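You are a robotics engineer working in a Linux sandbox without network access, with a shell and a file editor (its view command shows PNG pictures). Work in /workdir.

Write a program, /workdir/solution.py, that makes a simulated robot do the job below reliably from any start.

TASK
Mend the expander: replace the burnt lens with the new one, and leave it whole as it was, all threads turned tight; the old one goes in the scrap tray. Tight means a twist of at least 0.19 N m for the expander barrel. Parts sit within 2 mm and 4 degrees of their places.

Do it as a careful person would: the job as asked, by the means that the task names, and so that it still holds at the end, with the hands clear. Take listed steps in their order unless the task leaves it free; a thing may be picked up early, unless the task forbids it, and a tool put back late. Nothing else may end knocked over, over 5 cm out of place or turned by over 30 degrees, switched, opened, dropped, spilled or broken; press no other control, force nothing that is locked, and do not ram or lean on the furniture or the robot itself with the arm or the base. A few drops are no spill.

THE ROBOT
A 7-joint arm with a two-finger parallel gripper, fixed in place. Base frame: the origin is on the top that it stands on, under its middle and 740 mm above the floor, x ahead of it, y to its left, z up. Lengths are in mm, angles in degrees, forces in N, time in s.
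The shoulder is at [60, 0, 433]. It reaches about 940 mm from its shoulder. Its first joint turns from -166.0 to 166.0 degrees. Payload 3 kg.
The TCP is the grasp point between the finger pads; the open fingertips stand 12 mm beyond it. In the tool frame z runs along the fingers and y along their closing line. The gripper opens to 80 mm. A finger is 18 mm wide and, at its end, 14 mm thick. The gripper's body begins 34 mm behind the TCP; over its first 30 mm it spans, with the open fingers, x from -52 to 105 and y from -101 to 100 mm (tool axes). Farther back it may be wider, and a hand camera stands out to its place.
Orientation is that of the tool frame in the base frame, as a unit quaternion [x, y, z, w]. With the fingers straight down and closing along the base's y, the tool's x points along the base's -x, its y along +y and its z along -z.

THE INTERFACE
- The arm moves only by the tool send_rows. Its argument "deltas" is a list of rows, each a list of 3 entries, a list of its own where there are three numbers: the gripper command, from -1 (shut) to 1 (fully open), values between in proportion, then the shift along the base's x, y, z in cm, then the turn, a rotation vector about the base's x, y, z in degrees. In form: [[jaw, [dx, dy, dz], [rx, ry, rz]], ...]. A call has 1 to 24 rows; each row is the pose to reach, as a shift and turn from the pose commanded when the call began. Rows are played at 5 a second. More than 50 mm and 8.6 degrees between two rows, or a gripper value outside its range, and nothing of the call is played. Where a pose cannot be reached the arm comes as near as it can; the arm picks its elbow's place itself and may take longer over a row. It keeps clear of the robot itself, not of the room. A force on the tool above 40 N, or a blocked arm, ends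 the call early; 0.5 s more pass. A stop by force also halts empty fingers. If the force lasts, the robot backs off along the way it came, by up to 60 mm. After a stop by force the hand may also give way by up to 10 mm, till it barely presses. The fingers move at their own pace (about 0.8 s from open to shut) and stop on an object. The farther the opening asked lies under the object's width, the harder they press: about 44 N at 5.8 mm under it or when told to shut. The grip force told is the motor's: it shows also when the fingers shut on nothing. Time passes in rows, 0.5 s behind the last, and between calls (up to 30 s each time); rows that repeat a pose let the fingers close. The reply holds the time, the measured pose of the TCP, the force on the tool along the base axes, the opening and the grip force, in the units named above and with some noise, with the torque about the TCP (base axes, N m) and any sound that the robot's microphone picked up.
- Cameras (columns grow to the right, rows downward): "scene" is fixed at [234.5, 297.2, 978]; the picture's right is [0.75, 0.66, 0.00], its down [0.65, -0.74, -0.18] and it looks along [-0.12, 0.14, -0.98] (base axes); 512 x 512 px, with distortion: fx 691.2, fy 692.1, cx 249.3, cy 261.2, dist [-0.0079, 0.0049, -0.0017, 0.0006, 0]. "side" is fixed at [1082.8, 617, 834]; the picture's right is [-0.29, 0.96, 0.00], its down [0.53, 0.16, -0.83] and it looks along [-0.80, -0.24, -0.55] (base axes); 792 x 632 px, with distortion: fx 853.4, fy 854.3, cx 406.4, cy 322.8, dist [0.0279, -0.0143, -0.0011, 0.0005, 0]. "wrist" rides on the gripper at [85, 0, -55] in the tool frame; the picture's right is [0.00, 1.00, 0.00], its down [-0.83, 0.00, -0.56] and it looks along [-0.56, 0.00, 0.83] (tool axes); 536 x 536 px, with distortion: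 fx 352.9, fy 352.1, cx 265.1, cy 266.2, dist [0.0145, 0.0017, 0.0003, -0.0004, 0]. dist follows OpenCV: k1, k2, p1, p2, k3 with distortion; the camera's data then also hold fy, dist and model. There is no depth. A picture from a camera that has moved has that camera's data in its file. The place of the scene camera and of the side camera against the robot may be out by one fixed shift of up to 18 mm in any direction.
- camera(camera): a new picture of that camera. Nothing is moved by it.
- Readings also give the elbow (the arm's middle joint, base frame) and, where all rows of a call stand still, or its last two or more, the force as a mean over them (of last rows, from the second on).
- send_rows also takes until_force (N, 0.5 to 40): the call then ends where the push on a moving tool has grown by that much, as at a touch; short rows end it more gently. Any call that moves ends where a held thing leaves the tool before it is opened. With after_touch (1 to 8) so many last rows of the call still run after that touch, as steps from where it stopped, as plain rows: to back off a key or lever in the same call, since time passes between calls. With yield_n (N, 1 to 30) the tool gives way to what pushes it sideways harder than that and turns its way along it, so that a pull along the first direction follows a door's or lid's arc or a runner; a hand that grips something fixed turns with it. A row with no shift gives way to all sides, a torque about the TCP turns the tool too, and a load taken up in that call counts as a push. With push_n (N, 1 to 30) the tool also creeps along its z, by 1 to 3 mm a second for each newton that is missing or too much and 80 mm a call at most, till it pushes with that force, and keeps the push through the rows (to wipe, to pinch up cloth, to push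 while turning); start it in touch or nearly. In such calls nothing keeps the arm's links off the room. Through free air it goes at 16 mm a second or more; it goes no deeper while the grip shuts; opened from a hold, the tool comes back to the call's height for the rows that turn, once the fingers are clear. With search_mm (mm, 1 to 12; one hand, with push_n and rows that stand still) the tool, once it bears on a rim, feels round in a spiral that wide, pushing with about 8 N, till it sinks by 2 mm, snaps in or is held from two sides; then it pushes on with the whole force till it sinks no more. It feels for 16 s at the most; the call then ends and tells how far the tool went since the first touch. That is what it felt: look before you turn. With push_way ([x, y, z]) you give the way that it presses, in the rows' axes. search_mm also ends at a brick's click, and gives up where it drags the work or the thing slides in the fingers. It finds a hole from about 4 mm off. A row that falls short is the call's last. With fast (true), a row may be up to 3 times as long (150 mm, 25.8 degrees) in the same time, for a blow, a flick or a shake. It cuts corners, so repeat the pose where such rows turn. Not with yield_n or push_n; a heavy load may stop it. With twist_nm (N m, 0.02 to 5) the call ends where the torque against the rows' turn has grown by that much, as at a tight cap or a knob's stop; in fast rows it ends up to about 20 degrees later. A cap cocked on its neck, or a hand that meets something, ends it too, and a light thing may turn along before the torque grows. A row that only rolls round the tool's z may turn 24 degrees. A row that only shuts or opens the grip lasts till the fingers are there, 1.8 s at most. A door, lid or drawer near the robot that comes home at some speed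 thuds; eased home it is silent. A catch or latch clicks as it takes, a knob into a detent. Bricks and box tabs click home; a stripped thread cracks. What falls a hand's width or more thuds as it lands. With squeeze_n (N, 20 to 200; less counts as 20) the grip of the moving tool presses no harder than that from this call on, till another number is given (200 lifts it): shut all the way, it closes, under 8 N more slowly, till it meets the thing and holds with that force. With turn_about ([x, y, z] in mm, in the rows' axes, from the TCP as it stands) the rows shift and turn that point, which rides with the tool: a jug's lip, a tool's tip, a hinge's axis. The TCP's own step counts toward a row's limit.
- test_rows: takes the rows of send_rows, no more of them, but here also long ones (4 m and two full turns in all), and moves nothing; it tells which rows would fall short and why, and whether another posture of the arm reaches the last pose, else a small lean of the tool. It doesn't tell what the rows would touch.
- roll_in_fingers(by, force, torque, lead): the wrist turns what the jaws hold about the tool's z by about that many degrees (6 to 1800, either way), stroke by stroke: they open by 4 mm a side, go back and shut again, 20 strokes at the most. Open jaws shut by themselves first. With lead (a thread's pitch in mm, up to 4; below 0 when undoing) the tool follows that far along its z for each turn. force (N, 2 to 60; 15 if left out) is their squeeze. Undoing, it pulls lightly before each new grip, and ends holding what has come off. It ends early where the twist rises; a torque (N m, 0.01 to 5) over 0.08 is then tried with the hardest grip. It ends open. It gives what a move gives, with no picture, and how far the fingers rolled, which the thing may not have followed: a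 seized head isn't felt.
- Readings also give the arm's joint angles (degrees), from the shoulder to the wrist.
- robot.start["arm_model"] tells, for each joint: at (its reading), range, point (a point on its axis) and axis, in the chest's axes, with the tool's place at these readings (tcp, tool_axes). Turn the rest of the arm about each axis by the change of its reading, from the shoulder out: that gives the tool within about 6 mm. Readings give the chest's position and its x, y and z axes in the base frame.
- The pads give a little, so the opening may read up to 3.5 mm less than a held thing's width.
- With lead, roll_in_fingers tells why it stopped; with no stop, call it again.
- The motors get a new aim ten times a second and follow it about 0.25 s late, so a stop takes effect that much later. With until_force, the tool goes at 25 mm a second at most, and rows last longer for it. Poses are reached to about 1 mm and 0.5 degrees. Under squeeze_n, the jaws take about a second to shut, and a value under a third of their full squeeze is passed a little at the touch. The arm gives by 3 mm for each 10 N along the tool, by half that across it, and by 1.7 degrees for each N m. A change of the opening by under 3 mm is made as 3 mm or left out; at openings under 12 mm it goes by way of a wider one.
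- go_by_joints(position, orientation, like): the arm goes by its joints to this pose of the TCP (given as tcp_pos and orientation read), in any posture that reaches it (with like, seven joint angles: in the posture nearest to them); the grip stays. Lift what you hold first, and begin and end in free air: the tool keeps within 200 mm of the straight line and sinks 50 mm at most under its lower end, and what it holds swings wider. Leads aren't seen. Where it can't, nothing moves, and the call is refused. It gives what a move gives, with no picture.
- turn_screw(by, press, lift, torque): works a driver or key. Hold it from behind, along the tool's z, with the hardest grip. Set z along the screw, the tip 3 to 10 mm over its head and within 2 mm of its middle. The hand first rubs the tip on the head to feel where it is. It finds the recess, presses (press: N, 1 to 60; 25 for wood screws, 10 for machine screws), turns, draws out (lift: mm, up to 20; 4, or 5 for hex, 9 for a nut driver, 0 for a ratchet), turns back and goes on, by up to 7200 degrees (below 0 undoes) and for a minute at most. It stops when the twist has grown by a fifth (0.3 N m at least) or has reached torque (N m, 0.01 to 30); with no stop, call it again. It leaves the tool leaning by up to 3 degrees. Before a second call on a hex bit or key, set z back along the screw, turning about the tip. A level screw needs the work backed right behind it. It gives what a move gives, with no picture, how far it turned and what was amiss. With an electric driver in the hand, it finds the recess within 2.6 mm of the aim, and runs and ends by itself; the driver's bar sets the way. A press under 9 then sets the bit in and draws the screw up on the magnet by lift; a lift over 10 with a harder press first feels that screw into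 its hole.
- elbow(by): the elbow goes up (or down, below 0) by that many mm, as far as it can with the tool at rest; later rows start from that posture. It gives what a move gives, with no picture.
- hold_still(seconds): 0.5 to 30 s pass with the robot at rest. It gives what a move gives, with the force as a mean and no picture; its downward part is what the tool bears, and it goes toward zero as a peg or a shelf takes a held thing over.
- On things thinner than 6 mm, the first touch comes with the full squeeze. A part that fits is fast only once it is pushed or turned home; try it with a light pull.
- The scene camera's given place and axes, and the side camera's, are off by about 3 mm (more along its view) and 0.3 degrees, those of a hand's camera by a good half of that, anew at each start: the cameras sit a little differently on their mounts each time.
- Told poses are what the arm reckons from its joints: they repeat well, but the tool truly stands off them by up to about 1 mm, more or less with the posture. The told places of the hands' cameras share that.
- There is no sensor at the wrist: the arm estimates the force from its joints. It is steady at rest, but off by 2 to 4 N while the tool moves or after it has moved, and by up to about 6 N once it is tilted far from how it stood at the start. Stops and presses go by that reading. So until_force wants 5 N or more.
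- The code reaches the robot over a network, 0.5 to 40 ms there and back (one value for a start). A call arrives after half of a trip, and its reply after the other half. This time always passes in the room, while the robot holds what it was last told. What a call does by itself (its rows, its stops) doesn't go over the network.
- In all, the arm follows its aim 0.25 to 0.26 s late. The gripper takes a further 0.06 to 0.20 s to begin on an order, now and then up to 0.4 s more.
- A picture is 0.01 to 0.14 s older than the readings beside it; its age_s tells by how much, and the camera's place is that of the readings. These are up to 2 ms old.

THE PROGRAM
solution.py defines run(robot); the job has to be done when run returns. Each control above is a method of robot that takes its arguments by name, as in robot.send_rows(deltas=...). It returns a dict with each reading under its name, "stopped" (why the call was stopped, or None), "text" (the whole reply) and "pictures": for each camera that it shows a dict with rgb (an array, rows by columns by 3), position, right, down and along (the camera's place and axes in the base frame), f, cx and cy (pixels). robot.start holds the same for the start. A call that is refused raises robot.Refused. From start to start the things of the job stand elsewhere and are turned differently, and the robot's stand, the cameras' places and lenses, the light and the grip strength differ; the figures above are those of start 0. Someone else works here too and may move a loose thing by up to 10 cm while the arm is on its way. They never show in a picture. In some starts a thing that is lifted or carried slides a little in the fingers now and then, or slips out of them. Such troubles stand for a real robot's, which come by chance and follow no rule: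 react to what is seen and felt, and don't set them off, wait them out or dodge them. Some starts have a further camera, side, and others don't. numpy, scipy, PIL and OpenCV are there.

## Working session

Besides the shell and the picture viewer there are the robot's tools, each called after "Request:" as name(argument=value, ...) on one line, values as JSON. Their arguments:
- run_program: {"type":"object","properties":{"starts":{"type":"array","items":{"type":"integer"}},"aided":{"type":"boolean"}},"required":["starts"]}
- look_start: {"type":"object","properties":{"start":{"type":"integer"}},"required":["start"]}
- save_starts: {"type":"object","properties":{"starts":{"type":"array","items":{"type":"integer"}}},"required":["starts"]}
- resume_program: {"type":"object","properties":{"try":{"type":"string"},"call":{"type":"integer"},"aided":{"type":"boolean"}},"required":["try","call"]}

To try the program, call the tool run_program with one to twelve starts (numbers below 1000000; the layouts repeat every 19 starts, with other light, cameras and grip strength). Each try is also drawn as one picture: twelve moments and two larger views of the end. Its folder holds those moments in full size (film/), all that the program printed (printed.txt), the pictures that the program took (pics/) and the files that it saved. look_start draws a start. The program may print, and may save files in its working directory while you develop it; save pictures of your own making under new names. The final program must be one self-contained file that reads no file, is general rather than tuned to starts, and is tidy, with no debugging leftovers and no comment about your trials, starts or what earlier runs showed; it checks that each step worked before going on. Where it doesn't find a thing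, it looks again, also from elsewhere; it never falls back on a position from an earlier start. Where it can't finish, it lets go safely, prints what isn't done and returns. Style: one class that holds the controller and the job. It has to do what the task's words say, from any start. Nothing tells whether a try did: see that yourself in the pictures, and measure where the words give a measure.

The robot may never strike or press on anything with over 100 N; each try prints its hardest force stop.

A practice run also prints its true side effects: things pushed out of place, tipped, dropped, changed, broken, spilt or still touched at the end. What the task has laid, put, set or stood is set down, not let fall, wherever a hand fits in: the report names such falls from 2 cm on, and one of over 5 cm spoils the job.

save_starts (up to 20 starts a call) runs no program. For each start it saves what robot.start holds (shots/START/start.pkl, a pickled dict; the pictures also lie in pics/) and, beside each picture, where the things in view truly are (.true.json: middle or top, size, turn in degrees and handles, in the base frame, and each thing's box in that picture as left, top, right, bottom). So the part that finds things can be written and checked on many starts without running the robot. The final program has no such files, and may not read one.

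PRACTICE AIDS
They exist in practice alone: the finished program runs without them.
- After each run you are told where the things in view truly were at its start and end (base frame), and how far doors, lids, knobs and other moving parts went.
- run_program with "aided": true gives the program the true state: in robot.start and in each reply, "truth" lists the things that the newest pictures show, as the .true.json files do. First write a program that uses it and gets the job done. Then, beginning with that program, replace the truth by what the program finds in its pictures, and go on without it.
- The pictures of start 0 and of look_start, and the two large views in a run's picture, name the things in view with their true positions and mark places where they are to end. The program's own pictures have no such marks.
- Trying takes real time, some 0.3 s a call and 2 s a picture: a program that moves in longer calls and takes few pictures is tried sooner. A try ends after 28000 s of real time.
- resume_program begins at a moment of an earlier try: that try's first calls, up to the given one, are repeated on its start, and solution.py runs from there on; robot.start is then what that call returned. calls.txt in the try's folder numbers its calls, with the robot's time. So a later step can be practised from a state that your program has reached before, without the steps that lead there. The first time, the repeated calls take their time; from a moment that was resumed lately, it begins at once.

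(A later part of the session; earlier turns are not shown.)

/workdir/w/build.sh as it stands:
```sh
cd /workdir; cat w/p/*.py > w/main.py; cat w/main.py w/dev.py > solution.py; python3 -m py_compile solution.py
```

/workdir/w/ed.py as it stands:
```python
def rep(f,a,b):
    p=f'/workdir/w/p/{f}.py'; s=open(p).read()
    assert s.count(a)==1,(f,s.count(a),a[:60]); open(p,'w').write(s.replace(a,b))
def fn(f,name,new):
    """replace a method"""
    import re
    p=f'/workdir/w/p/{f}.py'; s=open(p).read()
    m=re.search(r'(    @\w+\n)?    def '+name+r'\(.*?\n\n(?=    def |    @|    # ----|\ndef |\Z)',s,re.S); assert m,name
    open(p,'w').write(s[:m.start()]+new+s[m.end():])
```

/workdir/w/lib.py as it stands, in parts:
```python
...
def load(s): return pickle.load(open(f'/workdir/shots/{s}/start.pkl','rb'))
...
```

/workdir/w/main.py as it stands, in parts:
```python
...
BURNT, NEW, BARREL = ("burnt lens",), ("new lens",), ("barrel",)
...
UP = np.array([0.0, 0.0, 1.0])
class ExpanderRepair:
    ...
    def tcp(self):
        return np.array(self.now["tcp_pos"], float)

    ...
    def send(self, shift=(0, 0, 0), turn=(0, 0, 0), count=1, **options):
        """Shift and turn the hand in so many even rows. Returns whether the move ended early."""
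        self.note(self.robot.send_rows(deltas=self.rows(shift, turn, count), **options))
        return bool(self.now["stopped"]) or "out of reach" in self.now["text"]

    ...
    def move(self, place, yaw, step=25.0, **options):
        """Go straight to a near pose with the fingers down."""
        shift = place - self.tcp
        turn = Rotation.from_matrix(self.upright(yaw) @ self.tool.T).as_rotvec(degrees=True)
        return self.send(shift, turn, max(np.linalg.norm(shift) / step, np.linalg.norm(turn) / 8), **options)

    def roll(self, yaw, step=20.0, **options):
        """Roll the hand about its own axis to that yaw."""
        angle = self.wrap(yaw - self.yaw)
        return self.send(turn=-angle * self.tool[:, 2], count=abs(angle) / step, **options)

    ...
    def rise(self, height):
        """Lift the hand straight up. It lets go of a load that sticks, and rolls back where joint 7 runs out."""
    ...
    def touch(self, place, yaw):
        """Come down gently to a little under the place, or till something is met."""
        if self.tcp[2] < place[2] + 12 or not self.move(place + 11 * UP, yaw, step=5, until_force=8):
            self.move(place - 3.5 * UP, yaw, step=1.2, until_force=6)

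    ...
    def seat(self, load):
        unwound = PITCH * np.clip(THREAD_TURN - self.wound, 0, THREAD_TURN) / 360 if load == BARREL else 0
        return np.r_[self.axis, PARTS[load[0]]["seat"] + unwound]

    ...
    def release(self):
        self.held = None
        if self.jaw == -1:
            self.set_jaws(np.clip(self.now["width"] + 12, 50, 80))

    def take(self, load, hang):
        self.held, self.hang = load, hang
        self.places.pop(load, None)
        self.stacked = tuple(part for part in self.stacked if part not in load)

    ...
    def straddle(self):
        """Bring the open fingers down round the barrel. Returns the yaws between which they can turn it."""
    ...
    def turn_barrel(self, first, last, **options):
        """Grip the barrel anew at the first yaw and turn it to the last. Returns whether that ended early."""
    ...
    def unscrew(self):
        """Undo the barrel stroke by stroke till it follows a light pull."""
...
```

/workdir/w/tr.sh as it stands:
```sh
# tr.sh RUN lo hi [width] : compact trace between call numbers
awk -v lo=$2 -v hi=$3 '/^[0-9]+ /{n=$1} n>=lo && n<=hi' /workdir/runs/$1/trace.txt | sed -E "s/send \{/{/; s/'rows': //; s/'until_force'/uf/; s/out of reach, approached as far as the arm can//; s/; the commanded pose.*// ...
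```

Request:
run_program(starts=[0,1,2,3,4,5,6,7,8,9], aided=true)

```text
start 0: the program ran to its end; ended at 416 s after 262 calls; force stops 0; side effects: none; picture: runs/038_start0/film.png
truly, at the start (base frame, mm): new lens middle [234.0, 335.0, 9.0], turned 35.0 degrees; output lens middle [94.0, 302.0, 83.0], turned 45.0 degrees; pressure ring middle [94.0, 302.0, 95.0], turned 45.0 degrees; expander barrel middle [94.0, 302.0, 69.0], turned 45.0 degrees; exp scrap top [122.0, 473.0, 4.0], turned 52.0 degrees
truly, at the end (base frame, mm): new lens middle [94.0, 302.0, 46.0], turned 91.0 degrees; output lens middle [94.0, 302.0, 83.0], turned 19.0 degrees; pressure ring middle [94.0, 302.0, 95.0], turned 19.0 degrees; expander barrel middle [94.0, 302.0, 69.0], turned -53.0 degrees; burnt lens middle [118.0, 474.0, 13.0], turned 148.0 degrees; exp scrap top [122.0, 473.0, 4.0], turned 52.0 degrees; scrap tray middle [122.0, 473.0, 13.0], turned 52.0 degrees; expander leaflet middle [-66.0, 603.0, 133.0], turned 42.0 degrees
The expander is mended.

start 1: the program ran to its end; ended at 408 s after 267 calls; force stops 0; side effects: none; picture: runs/038_start1/film.png
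truly, at the start (base frame, mm): new lens middle [30.0, -475.0, 9.0], turned 64.0 degrees; output lens middle [97.0, -280.0, 83.0], turned -90.0 degrees; pressure ring middle [97.0, -280.0, 95.0], turned -90.0 degrees; expander barrel middle [97.0, -280.0, 69.0], turned -90.0 degrees; exp scrap top [163.0, -451.0, 4.0], turned -103.0 degrees; scrap tray middle [163.0, -451.0, 13.0], turned -103.0 degrees; slotted post middle [207.0, -635.0, 55.0], turned -92.0 degrees; guard roof middle [62.0, -670.0, 16.0], turned -90.0 degrees; beam dump middle [207.0, -725.0, 18.0], turned -90.0 degrees
truly, at the end (base frame, mm): new lens middle [97.0, -280.0, 46.0], turned 55.0 degrees; output lens middle [97.0, -279.0, 83.0], turned -109.0 degrees; pressure ring middle [97.0, -279.0, 95.0], turned -109.0 degrees; expander barrel middle [97.0, -280.0, 69.0], turned -100.0 degrees; burnt lens middle [161.0, -451.0, 13.0], turned -157.0 degrees; exp scrap top [163.0, -451.0, 4.0], turned -103.0 degrees; scrap tray middle [163.0, -451.0, 13.0], turned -103.0 degrees; slotted post middle [207.0, -635.0, 55.0], turned -92.0 degrees
Taking stock: the barrel could not be taken where it was.
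The expander is mended.

start 2: the program ran to its end; ended at 415 s after 264 calls; force stops 0; side effects: none; picture: runs/038_start2/film.png
truly, at the start (base frame, mm): new lens middle [262.0, -25.0, 9.0], turned 94.0 degrees; output lens middle [280.0, 47.0, 83.0], turned 0.0 degrees; pressure ring middle [280.0, 47.0, 95.0], turned 0.0 degrees; expander barrel middle [280.0, 47.0, 69.0], turned 0.0 degrees; exp scrap top [495.0, 92.0, 4.0], turned -2.0 degrees; scrap tray middle [495.0, 92.0, 13.0], turned -2.0 degrees; slotted post middle [635.0, 157.0, 55.0], turned -2.0 degrees; guard roof middle [670.0, 12.0, 16.0], turned 0.0 degrees; beam dump middle [725.0, 157.0, 18.0], turned 0.0 degrees
truly, at the end (base frame, mm): new lens middle [280.0, 47.0, 46.0], turned 93.0 degrees; output lens middle [279.0, 47.0, 83.0], turned 71.0 degrees; pressure ring middle [279.0, 47.0, 95.0], turned 71.0 degrees; expander barrel middle [280.0, 47.0, 69.0], turned -28.0 degrees; burnt lens middle [493.0, 94.0, 13.0], turned 123.0 degrees; exp scrap top [495.0, 92.0, 4.0], turned -2.0 degrees; scrap tray middle [495.0, 92.0, 13.0], turned -2.0 degrees; slotted post middle [635.0, 157.0, 55.0], turned -2.0 degrees
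The expander is mended.

start 3: the program ran to its end; ended at 408 s after 268 calls; force stops 0; side effects: none; picture: runs/038_start3/film.png
truly, at the start (base frame, mm): new lens middle [297.0, -6.0, 9.0], turned 123.0 degrees; output lens middle [280.0, 147.0, 83.0], turned 0.0 degrees; pressure ring middle [280.0, 147.0, 95.0], turned 0.0 degrees; expander barrel middle [280.0, 147.0, 69.0], turned 0.0 degrees; exp scrap top [411.0, 175.0, 4.0], turned -78.0 degrees; expander leaflet middle [303.0, 429.0, 133.0], turned 12.0 degrees; scrap tray middle [411.0, 175.0, 13.0], turned -78.0 degrees
truly, at the end (base frame, mm): new lens middle [280.0, 147.0, 46.0], turned 123.0 degrees; output lens middle [281.0, 146.0, 83.0], turned -30.0 degrees; pressure ring middle [281.0, 146.0, 95.0], turned -30.0 degrees; expander barrel middle [280.0, 147.0, 69.0], turned -87.0 degrees; burnt lens middle [412.0, 174.0, 13.0], turned -69.0 degrees; exp scrap top [411.0, 175.0, 4.0], turned -78.0 degrees; expander leaflet middle [303.0, 429.0, 133.0], turned 12.0 degrees; scrap tray middle [411.0, 175.0, 13.0], turned -78.0 degrees; slotted post middle [635.0, 257.0, 55.0], turned -2.0 degrees
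The expander is mended.

start 4: the program ran to its end; ended at 432 s after 271 calls; force stops 0; side effects: none; picture: runs/038_start4/film.png
truly, at the start (base frame, mm): new lens middle [180.0, -280.0, 9.0], turned 153.0 degrees; output lens middle [97.0, -280.0, 83.0], turned -90.0 degrees; pressure ring middle [97.0, -280.0, 95.0], turned -90.0 degrees; expander barrel middle [97.0, -280.0, 69.0], turned -90.0 degrees; exp scrap top [175.0, -489.0, 4.0], turned -88.0 degrees; scrap tray middle [175.0, -489.0, 13.0], turned -88.0 degrees; slotted post middle [207.0, -635.0, 55.0], turned -92.0 degrees; expander leaflet middle [364.0, -250.0, 133.0], turned -95.0 degrees
truly, at the end (base frame, mm): new lens middle [97.0, -280.0, 46.0], turned 156.0 degrees; output lens middle [97.0, -280.0, 83.0], turned -91.0 degrees; pressure ring middle [97.0, -281.0, 95.0], turned -91.0 degrees; expander barrel middle [97.0, -280.0, 69.0], turned -142.0 degrees; burnt lens middle [174.0, -490.0, 13.0], turned -146.0 degrees; exp scrap top [175.0, -489.0, 4.0], turned -88.0 degrees; scrap tray middle [175.0, -489.0, 13.0], turned -88.0 degrees; slotted post middle [207.0, -635.0, 55.0], turned -92.0 degrees; guard roof middle [62.0, -670.0, 16.0], turned -90.0 degrees; beam dump middle [207.0, -725.0, 18.0], turned -90.0 degrees; expander leaflet middle [364.0, -250.0, 133.0], turned -95.0 degrees; guard leaflet middle [386.0, -880.0, 133.0], turned -90.0 degrees
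The expander is mended.

start 5: the program ran to its end; ended at 223 s after 150 calls; force stops 0; side effects: none; picture: runs/038_start5/film.png
truly, at the start (base frame, mm): new lens middle [64.0, 331.0, 9.0], turned -2.0 degrees; output lens middle [129.0, 267.0, 83.0], turned 45.0 degrees; pressure ring middle [129.0, 267.0, 95.0], turned 45.0 degrees; expander barrel middle [129.0, 267.0, 69.0], turned 45.0 degrees; exp scrap top [282.0, 204.0, 4.0], turned -112.0 degrees; slotted post middle [303.0, 595.0, 55.0], turned 43.0 degrees; expander leaflet middle [-78.0, 444.0, 133.0], turned 54.0 degrees; beam dump middle [366.0, 659.0, 18.0], turned 45.0 degrees; guard roof middle [430.0, 518.0, 16.0], turned 45.0 degrees; scrap tray middle [282.0, 204.0, 13.0], turned -112.0 degrees
truly, at the end (base frame, mm): new lens middle [64.0, 331.0, 9.0], turned -2.0 degrees; spacer tube middle [368.0, 296.0, 15.0], turned 9.0 degrees; output lens middle [368.0, 296.0, 33.0], turned 9.0 degrees; pressure ring middle [368.0, 295.0, 45.0], turned 9.0 degrees; expander barrel middle [236.0, 356.0, 39.0], turned -60.0 degrees; burnt lens middle [212.0, 500.0, 9.0], turned 150.0 degrees; exp scrap top [282.0, 204.0, 4.0], turned -112.0 degrees; slotted post middle [303.0, 595.0, 55.0], turned 43.0 degrees; beam dump middle [366.0, 659.0, 18.0], turned 45.0 degrees; guard roof middle [430.0, 518.0, 16.0], turned 45.0 degrees; expander leaflet middle [-78.0, 444.0, 133.0], turned 54.0 degrees; scrap tray middle [282.0, 204.0, 13.0], turned -112.0 degrees; guard base middle [547.0, 698.0, 70.0], turned 45.0 degrees; guard leaflet middle [350.0, 895.0, 133.0], turned 45.0 degrees; knurled nut middle [605.0, 551.0, 15.0], turned 45.0 degrees
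Stopped: the hand has no room for the burnt lens.
Not done: the burnt lens is not in the scrap tray; the new lens is not fitted; the expander is not whole; the barrel has not been tightened.

start 6: the program ran to its end; ended at 399 s after 254 calls; force stops 0; side effects: none; picture: runs/038_start6/film.png
truly, at the start (base frame, mm): new lens middle [4.0, -293.0, 9.0], turned 114.0 degrees; output lens middle [97.0, -280.0, 83.0], turned -90.0 degrees; pressure ring middle [97.0, -280.0, 95.0], turned -90.0 degrees; expander barrel middle [97.0, -280.0, 69.0], turned -90.0 degrees; exp scrap top [118.0, -437.0, 4.0], turned 117.0 degrees; expander leaflet middle [384.0, -355.0, 133.0], turned -93.0 degrees; scrap tray middle [118.0, -437.0, 13.0], turned 117.0 degrees
truly, at the end (base frame, mm): new lens middle [97.0, -280.0, 46.0], turned 114.0 degrees; output lens middle [97.0, -280.0, 83.0], turned -97.0 degrees; pressure ring middle [97.0, -280.0, 95.0], turned -97.0 degrees; expander barrel middle [97.0, -280.0, 69.0], turned -171.0 degrees; burnt lens middle [117.0, -437.0, 13.0], turned 150.0 degrees; exp scrap top [118.0, -437.0, 4.0], turned 117.0 degrees; scrap tray middle [118.0, -437.0, 13.0], turned 117.0 degrees; expander leaflet middle [384.0, -355.0, 133.0], turned -93.0 degrees; slotted post middle [207.0, -635.0, 55.0], turned -92.0 degrees
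The expander is mended.

start 7: the program ran to its end; ended at 457 s after 287 calls; force stops 0; side effects: none; picture: runs/038_start7/film.png
truly, at the start (base frame, mm): new lens middle [347.0, -17.0, 9.0], turned 150.0 degrees; output lens middle [280.0, 97.0, 83.0], turned 0.0 degrees; pressure ring middle [280.0, 97.0, 95.0], turned 0.0 degrees; expander barrel middle [280.0, 97.0, 69.0], turned 0.0 degrees; exp scrap top [419.0, 124.0, 4.0], turned 118.0 degrees; scrap tray middle [419.0, 124.0, 13.0], turned 118.0 degrees; slotted post middle [635.0, 207.0, 55.0], turned -2.0 degrees; expander leaflet middle [304.0, 388.0, 133.0], turned 1.0 degrees; guard roof middle [670.0, 62.0, 16.0], turned 0.0 degrees; beam dump middle [725.0, 207.0, 18.0], turned 0.0 degrees
truly, at the end (base frame, mm): new lens middle [280.0, 97.0, 46.0], turned 149.0 degrees; output lens middle [280.0, 97.0, 83.0], turned 126.0 degrees; pressure ring middle [280.0, 97.0, 95.0], turned 126.0 degrees; expander barrel middle [280.0, 97.0, 69.0], turned -93.0 degrees; burnt lens middle [420.0, 124.0, 13.0], turned -42.0 degrees; exp scrap top [419.0, 124.0, 4.0], turned 118.0 degrees; scrap tray middle [419.0, 124.0, 13.0], turned 118.0 degrees; expander leaflet middle [304.0, 388.0, 133.0], turned 1.0 degrees; slotted post middle [635.0, 207.0, 55.0], turned -2.0 degrees
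Taking stock: the barrel could not be taken where it was.
The expander is mended.

start 8: the program ran to its end; ended at 439 s after 282 calls; force stops 0; side effects: none; picture: runs/038_start8/film.png
truly, at the start (base frame, mm): new lens middle [270.0, 280.0, 9.0], turned 39.0 degrees; output lens middle [94.0, 302.0, 83.0], turned 45.0 degrees; pressure ring middle [94.0, 302.0, 95.0], turned 45.0 degrees; expander barrel middle [94.0, 302.0, 69.0], turned 45.0 degrees; exp scrap top [240.0, 414.0, 4.0], turned 160.0 degrees; slotted post middle [267.0, 631.0, 55.0], turned 43.0 degrees; scrap tray middle [240.0, 414.0, 13.0], turned 160.0 degrees; expander leaflet middle [-78.0, 431.0, 133.0], turned 55.0 degrees; guard roof middle [394.0, 553.0, 16.0], turned 45.0 degrees; beam dump middle [331.0, 694.0, 18.0], turned 45.0 degrees
truly, at the end (base frame, mm): new lens middle [94.0, 302.0, 46.0], turned 82.0 degrees; output lens middle [94.0, 302.0, 83.0], turned 15.0 degrees; pressure ring middle [94.0, 302.0, 95.0], turned 15.0 degrees; expander barrel middle [94.0, 302.0, 69.0], turned -24.0 degrees; burnt lens middle [239.0, 414.0, 13.0], turned 167.0 degrees; exp scrap top [240.0, 414.0, 4.0], turned 160.0 degrees; expander leaflet middle [-78.0, 431.0, 133.0], turned 55.0 degrees; scrap tray middle [240.0, 414.0, 13.0], turned 160.0 degrees
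Taking stock: the barrel could not be taken where it was.
The expander is mended.

start 9: the program ran to its end; ended at 525 s after 326 calls; force stops 0; side effects: none; picture: runs/038_start9/film.png
truly, at the start (base frame, mm): new lens middle [261.0, 327.0, 9.0], turned 105.0 degrees; output lens middle [94.0, 302.0, 83.0], turned 45.0 degrees; pressure ring middle [94.0, 302.0, 95.0], turned 45.0 degrees; expander barrel middle [94.0, 302.0, 69.0], turned 45.0 degrees; exp scrap top [178.0, 454.0, 4.0], turned 27.0 degrees; guard roof middle [394.0, 553.0, 16.0], turned 45.0 degrees; scrap tray middle [178.0, 454.0, 13.0], turned 27.0 degrees; slotted post middle [267.0, 631.0, 55.0], turned 43.0 degrees; knurled nut middle [569.0, 586.0, 15.0], turned 45.0 degrees
truly, at the end (base frame, mm): new lens middle [94.0, 302.0, 46.0], turned 150.0 degrees; output lens middle [94.0, 302.0, 83.0], turned -99.0 degrees; pressure ring middle [94.0, 301.0, 95.0], turned -98.0 degrees; expander barrel middle [94.0, 302.0, 69.0], turned 92.0 degrees; burnt lens middle [178.0, 456.0, 13.0], turned 33.0 degrees; exp scrap top [178.0, 454.0, 4.0], turned 27.0 degrees; expander leaflet middle [-140.0, 460.0, 133.0], turned 42.0 degrees; scrap tray middle [178.0, 454.0, 13.0], turned 27.0 degrees
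  ! 68 send 126   at its end (1 is at the shoulder); short by 8.0 mm and 1.0 degrees)']
  ! 70 send 152  e arm would meet the robot's body; short by 17.0 mm and 0.0 degrees)"]
  ! 72 send 156 row 1: the arm was blocked (arm near the robo []
Taking stock: the hand was held back on its way up.
Taking stock: the spacer could not be taken where it was.
The expander is mended.
```

```bash
cd /workdir; sh w/tr.sh 038_start9 64 76 330; grep -h FAKE runs/038_start5/trace.txt; grep -h -B3 -A8 FAKE runs/038_start5/trace.txt | cut -c1-150 | tail -3; python3 -c "
import pickle; s=pickle.load(open('shots/9/start.pkl','rb')); print(s['arm_model']['range'])"; for r in 028_start47 028_start46 028_start38 026_start9 027_start27; do echo $r; grep -A3 "# pull -" runs/$r/trace.txt | sed -E 's/ F\[.*w/ w/' | cut -c1-200|tail -3; done
```

```text
64 {(1,np.float64(0.62),[0.0,-0.5,-0.0])} R143 t107.9 p[93.1,301.9,91.1] yaw 6.4 tilt 0.1 F[1.1,0.1,-1.4] w65.0 0.1 q[68,25,-1,154,-91,0,-28]  
65 {'squeeze_n': 40,(2,-1.0,[0.0,0.0,0.0])} R145 t110.0 p[93.1,302.2,91.2] yaw 6.5 tilt 0.2 F[-0.4,-4.5,12.3] w53.8 37.1 q[67,25,-1,154,-91,0,-28]  
66 {(9,-1.0,[0.0,0.0,0.0],[0.7,0.0,169.5])} R149 t112.3 p[95.2,302.3,91.6] yaw 176.4 tilt 0.4 F[4.7,-2.2,0.0] w53.8 37.0 q[71,25,-4,153,-93,-2,-195]  
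67 {uf: 9,(5,-1.0,[0.0,0.0,7.0])} R151 t113.8 p[94.0,302.4,97.9] yaw 176.3 tilt 0.3 F[3.6,-1.9,-1.8] w53.8 36.9 q[71,23,-4,155,-87,-1,-201]  
  # pull -88.28 6.3 False [ 94.31 302.53]
68 {(4,-1.0,[0.0,0.0,71.7])} R156 t115.8 p[94.9,303.7,126.2] yaw 175.8 tilt 0.9 F[1.4,-1.9,-2.0] w53.8 36.6 q[12,27,50,160,-88,20,-209]  [': row 2 (row 2: joint 7 at its end (1 is at the shoulder); short by 8.0 mm and 1.0 degrees)']
69 {(2,-1.0,[0.0,0.0,0.0],[0.1,0.4,-25.0])} R160 t116.8 p[94.0,303.6,126.1] yaw 150.8 tilt 1.1 F[0.3,-1.0,-3.1] w53.8 36.7 q[13,26,49,160,-88,20,-183]  
70 {(3,-1.0,[0.0,0.0,43.5])} R163 t117.9 p[94.5,304.2,151.9] yaw 150.9 tilt 1.2 F[-1.2,-1.1,-3.5] w53.8 36.5 q[6,19,58,164,-74,16,-193]  [": row 3 (row 3: the arm would meet the robot's body; short by 17.0 mm and 0.0 degrees)"]
71 {(2,-1.0,[0.0,0.0,0.0],[0.2,0.5,-25.0])} R164 t118.8 p[94.2,303.9,152.1] yaw 126.2 tilt 1.3 F[-0.9,-0.4,-1.4] w53.8 37.1 q[9,17,55,164,-72,14,-170]  
72 {(1,-1.0,[0.0,0.0,17.5])} R167 t120.4 p[93.3,304.2,155.8] yaw 126.1 tilt 1.3 F[1.2,-0.2,-3.3] w54.0 36.6 q[32,9,37,167,-53,6,-184] stopped in row 1: the arm was blocked (arm near the robot's body)
73 {(2,np.float64(0.65),[0.0,0.0,0.0])} R169 t121.5 p[93.8,304.6,154.8] yaw 126.1 tilt 0.9 F[0.6,-0.7,-1.2] w66.0 0.1 q[32,9,37,167,-52,7,-184]  
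  # MISHAP the hand was held back on its way up
74 camera [('output lens',[94.0,303.0,83.0],0),('pressure ring',[93.0,303.0,95.0],0),('expander barrel',[94.0,302.0,73.0],0)]
75 go_b {} R172 t124.5 p[97.9,337.6,150.2] yaw 98.6 tilt 10.7 F[-0.9,-0.5,-0.7] w66.0 0.0 q[55,16,8,154,-101,-5,-112]  
76 go_b {} R174 t126.9 p[94.5,303.0,141.0] yaw 90.9 tilt 0.2 F[1.7,0.4,-0.8] w66.0 0.0 q[100,24,-24,142,-147,-18,-44]  
  # FAKE tray [-74.27 -63.15   0.  ]
133 send {'until_force': 10, 'rows': (3, 0.35, [0.2, -5.4, -49.8], [-0.1, 0.1, -0.1])} R300 t196.8 p[129.3, 266.8, 85.0] yaw 90.5 tilt 0.2 F[-0.7, 0.5
134 camera []
  # inspect burnt lens [129.56 266.69  37.  ] [ 0.53 -0.15  0.  ] 1.0
[[-164.0, 164.0], [-99.0, 99.0], [-164.0, 164.0], [6.0, 174.0], [-164.0, 164.0], [-33.0, 179.0], [-209.0, 119.0]]
028_start47
68 send {'rows': (4, -1.0, [0.0, 0.0, 71.3], [0.0, 0.0, 0.0])} R136 t111.7 p[94.6, 301.9, 169.3] yaw 175.9 tilt 0.6 w54.0 27.5 q[127, 26, -55, 147, -125, -27, -153]  
69 go_b {} R141 t116.3 p[211.9, 187.8, 169.3] yaw 0.2 tilt 0.2 w54.0 27.9 q[83, 14, -42, 155, -144, -17, 7]  
70 test_rows {'rows': (8, -1.0, [0.3, 0.2, -114.8], [0.0, 0.0, 0.0])} every row is in reach
028_start46
68 send {'rows': (4, -1.0, [0.0, 0.0, 71.7], [0.0, 0.0, 0.0])} R143 t116.1 p[93.8, 301.3, 169.7] yaw 176.0 tilt 0.6 w53.7 32.6 q[112, 21, -37, 143, -146, -23, -130]  
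69 go_b {} R147 t119.3 p[224.2, 164.0, 170.0] yaw 27.1 tilt 0.3 w53.7 33.2 q[77, 13, -43, 157, -144, -16, -26]  
70 test_rows {'rows': (8, -1.0, [-0.2, -0.2, -115.5], [0.0, 0.0, 0.0])} every row is in reach
028_start38
68 send {'rows': (4, -1.0, [0.0, 0.0, 71.3], [0.0, 0.0, 0.0])} R156 t115.7 p[94.1, 300.6, 169.7] yaw 176.1 tilt 0.3 w53.6 29.2 q[129, 27, -57, 148, -123, -28, -154]  
69 go_b {} R160 t119.2 p[-52.2, 296.1, 169.9] yaw 114.0 tilt 0.2 w53.6 29.7 q[137, 22, -34, 140, -147, -24, -39]  
70 test_rows {'rows': (8, -1.0, [0.1, -0.2, -115.4], [0.0, 0.0, 0.0])} every row is in reach
026_start9
60 send {'rows': (4, -1.0, [0.0, 0.0, 72.0], [0.0, 0.0, 0.0])} R125 t101.8 p[93.5, 302.4, 170.7] yaw 175.9 tilt 0.6 w53.0 35.0 q[108, 20, -31, 142, -153, -22, -122]  
61 go_b {} R133 t104.8 p[224.3, 188.1, 169.7] yaw 37.0 tilt 0.2 w53.0 34.6 q[78, 14, -38, 153, -148, -17, -27]  
62 test_rows {'rows': (8, -1.0, [-0.4, -0.2, -115.2], [0.0, 0.0, 0.0])} every row is in reach
027_start27
68 send {'rows': (4, -1.0, [0.0, 0.0, 71.4], [0.0, 0.0, 0.0])} R197 t115.0 p[93.9, 301.3, 169.2] yaw 175.6 tilt 0.5 w53.8 23.8 q[109, 20, -32, 142, -151, -22, -124]  
69 go_by_joints REFUSED it found no way there; nothing moved
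70 go_b {} R201 t116.6 p[150.6, 393.9, 166.0] yaw 118.7 tilt 14.6 w53.8 24.2 q[87, 20, -22, 140, -119, -11, -111]  
```

```bash
cd /workdir; for r in 038_start9 038_start8 038_start0 028_start47; do echo $r; awk '$1>=16 && $1<=67' runs/$r/trace.txt | grep -E "rows': \((9|10|11|5), " | sed -E 's/^([0-9]+).*yaw ([-0-9.]+).* q\[([^]]*)\].*/\1:\2 [\3]/; s/, /,/g' | awk 'NR%3==1' | tr '\n' ' '; echo; done; echo; for f in runs/02[678]_*/trace.txt runs/038*/trace.txt; do grep -B1 "# pull -" $f | head -1 | sed -E 's/.* q\[([^]]*)\].*/\1/' | awk -F', ' '{printf "%s/%s/%s ", $5,$6,$7}'; done
```

```text
038_start9
17:175.9 [98,24,-22,141,-148,-17,-128] 25:176.0 [87,31,-12,140,-141,-10,-137] 32:5.8 [75,26,-8,153,-90,-3,-26] 40:176.6 [109,34,-38,153,-86,-20,-193] 47:5.6 [91,25,-18,162,-47,-10,-63] 55:176.4 [89,30,-17,144,-126,-11,-155] 61:176.2 [89,30,-17,144,-125,-11,-156] 67:176.3 [71,23,-4,155,-87,-1,-201] 
038_start8
17:175.8 [99,24,-24,142,-147,-18,-129] 25:176.0 [87,31,-12,140,-143,-11,-135] 32:5.0 [88,25,-15,163,-42,-10,-67] 40:176.4 [109,34,-37,153,-86,-20,-193] 47:5.3 [102,31,-31,153,-87,-16,-23] 55:176.1 [89,31,-15,141,-136,-11,-143] 61:176.3 [87,31,-12,140,-144,-11,-135] 67:176.0 [89,30,-14,140,-143,-12,-134] 
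038_start0
17:176.4 [97,24,-20,142,-151,-16,-125] 25:175.8 [88,31,-13,140,-142,-10,-136] 32:5.6 [87,25,-12,164,-35,-10,-74] 40:176.3 [108,34,-37,153,-86,-20,-193] 47:5.8 [90,24,-14,164,-36,-10,-72] 55:176.1 [109,34,-38,153,-87,-20,-192] 61:176.9 [89,29,-19,147,-113,-11,-170] 67:176.1 [92,29,-20,144,-126,-12,-154] 
028_start47
17:175.8 [98,24,-23,142,-147,-17,-129] 25:175.8 [86,31,-10,139,-151,-10,-126] 32:5.5 [89,25,-16,162,-48,-10,-63] 40:176.2 [86,31,-7,137,-161,-11,-114] 47:5.4 [90,25,-17,163,-44,-10,-66] 55:176.0 [90,29,-21,148,-109,-11,-174] 61:176.2 [75,25,-8,154,-88,-3,-198] 67:175.9 [99,29,-30,151,-99,-15,-183] 

-48/-1/-91 -145/-1/-133 -137/-6/-143 -124/-7/-128 -144/-3/-134 -144/-11/-132 -142/-9/-137 -141/-6/-137 -143/-8/-136 -141/-8/-137 -157/-12/-117 -140/0/-140 -141/-9/-137 -142/0/-137 -149/-9/-128 -147/-9/-130 -144/-8/-133 -129/0/-153 -144/-9/-134 -92/-19/-187 -135/-8/-145 -141/0/-138 -142/-6/-137 -143/-9/-135 -123/-6/-131 -146/-9/-131 -146/-3/-130 -135/-13/-143 -99/-15/-183 -134/0/-147 -126/-12/-154 -137/-8/-142 -143/0/-134 -142/-6/-136 -122/-8/-161 -120/-6/-135 -136/-8/-143 -137/-1/-143 -143/-12/-134 -87/-1/-201 
```

```bash
cd /workdir/w; cat > e.py <<'E'
from ed import *
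fn('5move','rise','''    def rise(self, height):
        """Lift the hand straight up, rolling it where joint 7 runs out. A load that is held back is set down again."""
        start = self.tcp
        for _ in range(3):
            way = height - self.tcp[2]
            if way < 3 or not self.send(way * UP, count=way / 20):
                return
            if self.now["stopped"]:
                break
            self.roll(self.yaw + 25 * np.sign(self.now["joint angles"][6] - self.limits[6].mean()))
        if self.held and self.touch(start - 6 * UP, self.yaw):
            self.release()
        raise InterruptedError("the hand was held back on its way up")

''')
fn('5move','touch','''    def touch(self, place, yaw):
        """Come down gently to a little under the place. Returns whether something was met."""
        if self.tcp[2] > place[2] + 12 and self.move(place + 11 * UP, yaw, step=5, until_force=8):
            return True
        return self.move(place - 3.5 * UP, yaw, step=1.2, until_force=6)

''')
fn('7job','unscrew','''    def unscrew(self):
        """Undo the barrel stroke by stroke till it follows a light pull."""
        low, high = self.straddle()
        centres = []
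        while self.wound > high - low:
            self.turn_barrel(low, high)
            # the hand, shut on the barrel, has gone round the expander's true axis
            start, yaw = self.stroke_start
            spin = np.exp(1j * np.radians(self.yaw - yaw))
            centres.append((complex(*self.tcp[:2]) - spin * complex(*start[:2])) / (1 - spin))
            centre = np.mean(centres[len(centres) // 2:])
            self.axis = np.array([centre.real, centre.imag])
        for _ in range(30):
            if self.wound <= 0:
                # at the very start of its thread the barrel comes free only after it has gone in a little
                self.wound = 0
                self.turn_barrel(low + 20, low)
            # half strokes leave the wrist room to lift
            self.turn_barrel(low, (low + high) / 2)
            start = self.tcp
            if self.wound <= 0 and not self.send(7 * UP, count=5, until_force=9) and self.tcp[2] > start[2] + 4:
                self.log("pull", self.wound, self.tcp[2] - start[2], self.axis)
                self.wound = 0
                self.take(BARREL, UP * (self.seat(BARREL)[2] - start[2]))
                return
        raise RuntimeError("the barrel did not come off")

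''')
E
python3 e.py; cd ..; sh w/build.sh; tail -c 300 w/p/5move.py; grep -n "def touch" -A8 w/main.py | tail -4
```

```text
, yaw):
        """Come down gently to a little under the place. Returns whether something was met."""
        if self.tcp[2] > place[2] + 12 and self.move(place + 11 * UP, yaw, step=5, until_force=8):
            return True
        return self.move(place - 3.5 * UP, yaw, step=1.2, until_force=6)

507-
508-    # ---- keeping track of things ----
509-
510-    def seat(self, load):
```

Request:
run_program(starts=[49,50,51,52,53,54,55,56,57,62,65,66])

```text
start 49: the program ran to its end; ended at 378 s after 244 calls; force stops 0; side effects: none; picture: runs/039_start49/film.png
truly, at the start (base frame, mm): new lens middle [168.0, -356.0, 9.0], turned -170.0 degrees; output lens middle [97.0, -280.0, 83.0], turned -90.0 degrees; pressure ring middle [97.0, -280.0, 95.0], turned -90.0 degrees; expander barrel middle [97.0, -280.0, 69.0], turned -90.0 degrees; exp scrap top [30.0, -448.0, 4.0], turned -21.0 degrees; expander leaflet middle [337.0, -291.0, 133.0], turned -97.0 degrees
truly, at the end (base frame, mm): new lens middle [97.0, -280.0, 46.0], turned -162.0 degrees; output lens middle [97.0, -280.0, 83.0], turned -34.0 degrees; pressure ring middle [97.0, -280.0, 95.0], turned -33.0 degrees; expander barrel middle [97.0, -280.0, 69.0], turned -98.0 degrees; burnt lens middle [30.0, -450.0, 13.0], turned -165.0 degrees; exp scrap top [30.0, -448.0, 4.0], turned -21.0 degrees; expander leaflet middle [337.0, -291.0, 133.0], turned -97.0 degrees; scrap tray middle [30.0, -448.0, 13.0], turned -21.0 degrees; slotted post middle [207.0, -635.0, 55.0], turned -92.0 degrees
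The expander is mended.

start 50: the program ran to its end; ended at 351 s after 229 calls; force stops 0; side effects: none; picture: runs/039_start50/film.png
truly, at the start (base frame, mm): new lens middle [49.0, 348.0, 9.0], turned -9.0 degrees; output lens middle [153.0, 330.0, 83.0], turned 90.0 degrees; pressure ring middle [153.0, 330.0, 95.0], turned 90.0 degrees; expander barrel middle [153.0, 330.0, 69.0], turned 90.0 degrees; exp scrap top [129.0, 543.0, 4.0], turned 88.0 degrees; scrap tray middle [129.0, 543.0, 13.0], turned 88.0 degrees; expander leaflet middle [-131.0, 447.0, 133.0], turned 99.0 degrees; slotted post middle [43.0, 685.0, 55.0], turned 88.0 degrees; guard roof middle [188.0, 720.0, 16.0], turned 90.0 degrees
truly, at the end (base frame, mm): new lens middle [153.0, 330.0, 46.0], turned -8.0 degrees; output lens middle [153.0, 330.0, 83.0], turned 91.0 degrees; pressure ring middle [153.0, 330.0, 95.0], turned 91.0 degrees; expander barrel middle [153.0, 330.0, 69.0], turned 148.0 degrees; burnt lens middle [130.0, 543.0, 13.0], turned 27.0 degrees; exp scrap top [129.0, 543.0, 4.0], turned 88.0 degrees; scrap tray middle [129.0, 543.0, 13.0], turned 88.0 degrees; expander leaflet middle [-131.0, 447.0, 133.0], turned 99.0 degrees
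The expander is mended.

start 51: the program ran to its end; ended at 397 s after 247 calls; force stops 0; side effects: none; picture: runs/039_start51/film.png
truly, at the start (base frame, mm): new lens middle [441.0, -29.0, 9.0], turned 178.0 degrees; output lens middle [280.0, 47.0, 83.0], turned 0.0 degrees; pressure ring middle [280.0, 47.0, 95.0], turned 0.0 degrees; expander barrel middle [280.0, 47.0, 69.0], turned 0.0 degrees; exp scrap top [401.0, 124.0, 4.0], turned -67.0 degrees; guard roof middle [670.0, 12.0, 16.0], turned 0.0 degrees; slotted post middle [635.0, 157.0, 55.0], turned -2.0 degrees; scrap tray middle [401.0, 124.0, 13.0], turned -67.0 degrees; knurled nut middle [817.0, -88.0, 15.0], turned 0.0 degrees; beam dump middle [725.0, 157.0, 18.0], turned 0.0 degrees
truly, at the end (base frame, mm): new lens middle [280.0, 47.0, 46.0], turned 159.0 degrees; output lens middle [280.0, 47.0, 83.0], turned -20.0 degrees; pressure ring middle [280.0, 47.0, 95.0], turned -21.0 degrees; expander barrel middle [280.0, 47.0, 69.0], turned -29.0 degrees; burnt lens middle [403.0, 125.0, 13.0], turned -6.0 degrees; exp scrap top [401.0, 124.0, 4.0], turned -67.0 degrees; scrap tray middle [401.0, 124.0, 13.0], turned -67.0 degrees; expander leaflet middle [408.0, 342.0, 133.0], turned 6.0 degrees; slotted post middle [635.0, 157.0, 55.0], turned -2.0 degrees
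The expander is mended.

start 52: the program ran to its end; ended at 390 s after 248 calls; force stops 0; side effects: none; picture: runs/039_start52/film.png
truly, at the start (base frame, mm): new lens middle [38.0, -449.0, 9.0], turned 152.0 degrees; output lens middle [97.0, -280.0, 83.0], turned -90.0 degrees; pressure ring middle [97.0, -280.0, 95.0], turned -90.0 degrees; expander barrel middle [97.0, -280.0, 69.0], turned -90.0 degrees; exp scrap top [206.0, -402.0, 4.0], turned -53.0 degrees; expander leaflet middle [403.0, -389.0, 133.0], turned -88.0 degrees; scrap tray middle [206.0, -402.0, 13.0], turned -53.0 degrees
truly, at the end (base frame, mm): new lens middle [97.0, -280.0, 46.0], turned 154.0 degrees; output lens middle [97.0, -281.0, 83.0], turned -112.0 degrees; pressure ring middle [97.0, -281.0, 95.0], turned -112.0 degrees; expander barrel middle [97.0, -280.0, 69.0], turned -98.0 degrees; burnt lens middle [205.0, -401.0, 13.0], turned 163.0 degrees; exp scrap top [206.0, -402.0, 4.0], turned -53.0 degrees; scrap tray middle [206.0, -402.0, 13.0], turned -53.0 degrees; expander leaflet middle [403.0, -389.0, 133.0], turned -88.0 degrees; slotted post middle [207.0, -635.0, 55.0], turned -92.0 degrees
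The expander is mended.

start 53: the program ran to its end; ended at 436 s after 302 calls; force stops 0; side effects: none; picture: runs/039_start53/film.png
truly, at the start (base frame, mm): new lens middle [384.0, 212.0, 9.0], turned -87.0 degrees; output lens middle [200.0, 196.0, 83.0], turned 45.0 degrees; pressure ring middle [200.0, 196.0, 95.0], turned 45.0 degrees; expander barrel middle [200.0, 196.0, 69.0], turned 45.0 degrees; exp scrap top [305.0, 326.0, 4.0], turned -137.0 degrees
truly, at the end (base frame, mm): new lens middle [200.0, 196.0, 46.0], turned -58.0 degrees; output lens middle [200.0, 195.0, 83.0], turned -42.0 degrees; pressure ring middle [200.0, 195.0, 95.0], turned -42.0 degrees; expander barrel middle [200.0, 196.0, 69.0], turned 92.0 degrees; burnt lens middle [306.0, 324.0, 13.0], turned -3.0 degrees; exp scrap top [305.0, 326.0, 4.0], turned -137.0 degrees; scrap tray middle [305.0, 326.0, 13.0], turned -137.0 degrees; expander leaflet middle [61.0, 472.0, 133.0], turned 44.0 degrees; slotted post middle [373.0, 525.0, 55.0], turned 43.0 degrees
The expander is mended.

start 54: the program ran to its end; ended at 383 s after 245 calls; force stops 0; side effects: none; picture: runs/039_start54/film.png
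truly, at the start (base frame, mm): new lens middle [27.0, -398.0, 9.0], turned -161.0 degrees; output lens middle [97.0, -280.0, 83.0], turned -90.0 degrees; pressure ring middle [97.0, -280.0, 95.0], turned -90.0 degrees; expander barrel middle [97.0, -280.0, 69.0], turned -90.0 degrees; exp scrap top [188.0, -436.0, 4.0], turned -84.0 degrees; expander leaflet middle [381.0, -274.0, 133.0], turned -84.0 degrees; scrap tray middle [188.0, -436.0, 13.0], turned -84.0 degrees
truly, at the end (base frame, mm): new lens middle [97.0, -280.0, 46.0], turned -161.0 degrees; output lens middle [97.0, -279.0, 83.0], turned -106.0 degrees; pressure ring middle [97.0, -279.0, 95.0], turned -106.0 degrees; expander barrel middle [97.0, -280.0, 69.0], turned -141.0 degrees; burnt lens middle [186.0, -437.0, 13.0], turned -150.0 degrees; exp scrap top [188.0, -436.0, 4.0], turned -84.0 degrees; scrap tray middle [188.0, -436.0, 13.0], turned -84.0 degrees; expander leaflet middle [381.0, -274.0, 133.0], turned -84.0 degrees; slotted post middle [207.0, -635.0, 55.0], turned -92.0 degrees
The expander is mended.

start 55: the program ran to its end; ended at 392 s after 247 calls; force stops 0; side effects: none; picture: runs/039_start55/film.png
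truly, at the start (base frame, mm): new lens middle [186.0, -254.0, 9.0], turned 31.0 degrees; output lens middle [97.0, -280.0, 83.0], turned -90.0 degrees; pressure ring middle [97.0, -280.0, 95.0], turned -90.0 degrees; expander barrel middle [97.0, -280.0, 69.0], turned -90.0 degrees; exp scrap top [101.0, -466.0, 4.0], turned -60.0 degrees; expander leaflet middle [355.0, -159.0, 133.0], turned -83.0 degrees; slotted post middle [207.0, -635.0, 55.0], turned -92.0 degrees; scrap tray middle [101.0, -466.0, 13.0], turned -60.0 degrees
truly, at the end (base frame, mm): new lens middle [97.0, -280.0, 46.0], turned 40.0 degrees; output lens middle [97.0, -280.0, 83.0], turned -132.0 degrees; pressure ring middle [97.0, -279.0, 95.0], turned -132.0 degrees; expander barrel middle [97.0, -280.0, 69.0], turned -120.0 degrees; burnt lens middle [100.0, -468.0, 13.0], turned -87.0 degrees; exp scrap top [101.0, -466.0, 4.0], turned -60.0 degrees; scrap tray middle [101.0, -466.0, 13.0], turned -60.0 degrees; slotted post middle [207.0, -635.0, 55.0], turned -92.0 degrees
The expander is mended.

start 56: the program ran to its end; ended at 395 s after 255 calls; force stops 0; side effects: none; picture: runs/039_start56/film.png
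truly, at the start (base frame, mm): new lens middle [273.0, -64.0, 9.0], turned -81.0 degrees; output lens middle [280.0, 97.0, 83.0], turned 0.0 degrees; pressure ring middle [280.0, 97.0, 95.0], turned 0.0 degrees; expander barrel middle [280.0, 97.0, 69.0], turned 0.0 degrees; exp scrap top [478.0, 146.0, 4.0], turned -116.0 degrees
truly, at the end (base frame, mm): new lens middle [281.0, 97.0, 46.0], turned -69.0 degrees; output lens middle [281.0, 98.0, 83.0], turned -9.0 degrees; pressure ring middle [281.0, 98.0, 95.0], turned -9.0 degrees; expander barrel middle [280.0, 97.0, 69.0], turned -77.0 degrees; burnt lens middle [479.0, 146.0, 13.0], turned -2.0 degrees; exp scrap top [478.0, 146.0, 4.0], turned -116.0 degrees; scrap tray middle [478.0, 146.0, 13.0], turned -116.0 degrees; slotted post middle [635.0, 207.0, 55.0], turned -2.0 degrees; expander leaflet middle [209.0, 384.0, 133.0], turned 12.0 degrees
The expander is mended.

start 57: the program ran to its end; ended at 435 s after 288 calls; force stops 1, the hardest at 40 N; side effects: none; picture: runs/039_start57/film.png
truly, at the start (base frame, mm): new lens middle [234.0, 335.0, 9.0], turned 35.0 degrees; output lens middle [94.0, 302.0, 83.0], turned 45.0 degrees; pressure ring middle [94.0, 302.0, 95.0], turned 45.0 degrees; expander barrel middle [94.0, 302.0, 69.0], turned 45.0 degrees; exp scrap top [122.0, 473.0, 4.0], turned 52.0 degrees; scrap tray middle [122.0, 473.0, 13.0], turned 52.0 degrees; slotted post middle [267.0, 631.0, 55.0], turned 43.0 degrees; expander leaflet middle [-66.0, 604.0, 133.0], turned 42.0 degrees; guard roof middle [395.0, 553.0, 16.0], turned 45.0 degrees; beam dump middle [331.0, 694.0, 18.0], turned 45.0 degrees
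truly, at the end (base frame, mm): new lens middle [93.0, 302.0, 46.0], turned 89.0 degrees; output lens middle [93.0, 302.0, 83.0], turned 102.0 degrees; pressure ring middle [93.0, 302.0, 95.0], turned 103.0 degrees; expander barrel middle [94.0, 302.0, 69.0], turned 60.0 degrees; burnt lens middle [123.0, 472.0, 13.0], turned -118.0 degrees; exp scrap top [122.0, 473.0, 4.0], turned 52.0 degrees; scrap tray middle [122.0, 473.0, 13.0], turned 52.0 degrees; expander leaflet middle [-66.0, 604.0, 133.0], turned 42.0 degrees
  ! 89 send 91 row 4: the force on the tool passed its limit []
The expander is mended.

start 62: the program ran to its end; ended at 341 s after 247 calls; force stops 1, the hardest at 40 N; side effects: none; picture: runs/039_start62/film.png
truly, at the start (base frame, mm): new lens middle [64.0, 331.0, 9.0], turned -2.0 degrees; output lens middle [129.0, 267.0, 83.0], turned 45.0 degrees; pressure ring middle [129.0, 267.0, 95.0], turned 45.0 degrees; expander barrel middle [129.0, 267.0, 69.0], turned 45.0 degrees; exp scrap top [282.0, 204.0, 4.0], turned -112.0 degrees; expander leaflet middle [-78.0, 443.0, 133.0], turned 54.0 degrees
truly, at the end (base frame, mm): new lens middle [64.0, 331.0, 9.0], turned -2.0 degrees; spacer tube middle [166.0, 338.0, 21.0], turned 174.0 degrees; output lens middle [169.0, 358.0, 21.0], turned 170.0 degrees; pressure ring middle [163.0, 423.0, 8.0], turned -71.0 degrees; expander barrel middle [236.0, 356.0, 39.0], turned -8.0 degrees; burnt lens middle [193.0, 289.0, 12.0], turned -176.0 degrees; exp scrap top [282.0, 204.0, 4.0], turned -112.0 degrees; expander leaflet middle [-78.0, 443.0, 133.0], turned 54.0 degrees
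  ! 25 send 87 row 2: the force on the tool passed its limit []
Taking stock: the spacer could not be taken where it was.
Taking stock: not found standing upright: output lens.
Taking stock: not found standing upright: output lens.
Taking stock: not found standing upright: output lens.
Stopped: not found standing upright: output lens.
Not done: the burnt lens is not in the scrap tray; the new lens is not fitted; the expander is not whole; the barrel has not been tightened.

start 65: the program ran to its end; ended at 388 s after 248 calls; force stops 0; side effects: none; picture: runs/039_start65/film.png
truly, at the start (base frame, mm): new lens middle [270.0, 280.0, 9.0], turned 39.0 degrees; output lens middle [94.0, 302.0, 83.0], turned 45.0 degrees; pressure ring middle [94.0, 302.0, 95.0], turned 45.0 degrees; expander barrel middle [94.0, 302.0, 69.0], turned 45.0 degrees; exp scrap top [240.0, 414.0, 4.0], turned 160.0 degrees; scrap tray middle [240.0, 414.0, 13.0], turned 160.0 degrees; slotted post middle [267.0, 631.0, 55.0], turned 43.0 degrees; expander leaflet middle [-78.0, 431.0, 133.0], turned 55.0 degrees
truly, at the end (base frame, mm): new lens middle [94.0, 302.0, 46.0], turned 154.0 degrees; output lens middle [93.0, 302.0, 83.0], turned 19.0 degrees; pressure ring middle [93.0, 302.0, 95.0], turned 19.0 degrees; expander barrel middle [94.0, 302.0, 69.0], turned -20.0 degrees; burnt lens middle [241.0, 415.0, 13.0], turned -15.0 degrees; exp scrap top [240.0, 414.0, 4.0], turned 160.0 degrees; expander leaflet middle [-78.0, 431.0, 133.0], turned 55.0 degrees; scrap tray middle [240.0, 414.0, 13.0], turned 160.0 degrees
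The expander is mended.

start 66: the program ran to its end; ended at 397 s after 261 calls; force stops 0; side effects: none; picture: runs/039_start66/film.png
truly, at the start (base frame, mm): new lens middle [261.0, 327.0, 9.0], turned 105.0 degrees; output lens middle [94.0, 302.0, 83.0], turned 45.0 degrees; pressure ring middle [94.0, 302.0, 95.0], turned 45.0 degrees; expander barrel middle [94.0, 302.0, 69.0], turned 45.0 degrees; exp scrap top [178.0, 454.0, 4.0], turned 27.0 degrees
truly, at the end (base frame, mm): new lens middle [94.0, 302.0, 46.0], turned -177.0 degrees; output lens middle [94.0, 303.0, 83.0], turned 18.0 degrees; pressure ring middle [94.0, 302.0, 95.0], turned 18.0 degrees; expander barrel middle [94.0, 302.0, 69.0], turned -7.0 degrees; burnt lens middle [179.0, 456.0, 13.0], turned 33.0 degrees; exp scrap top [178.0, 454.0, 4.0], turned 27.0 degrees; expander leaflet middle [-140.0, 460.0, 133.0], turned 42.0 degrees; scrap tray middle [178.0, 454.0, 13.0], turned 27.0 degrees
The expander is mended.
```

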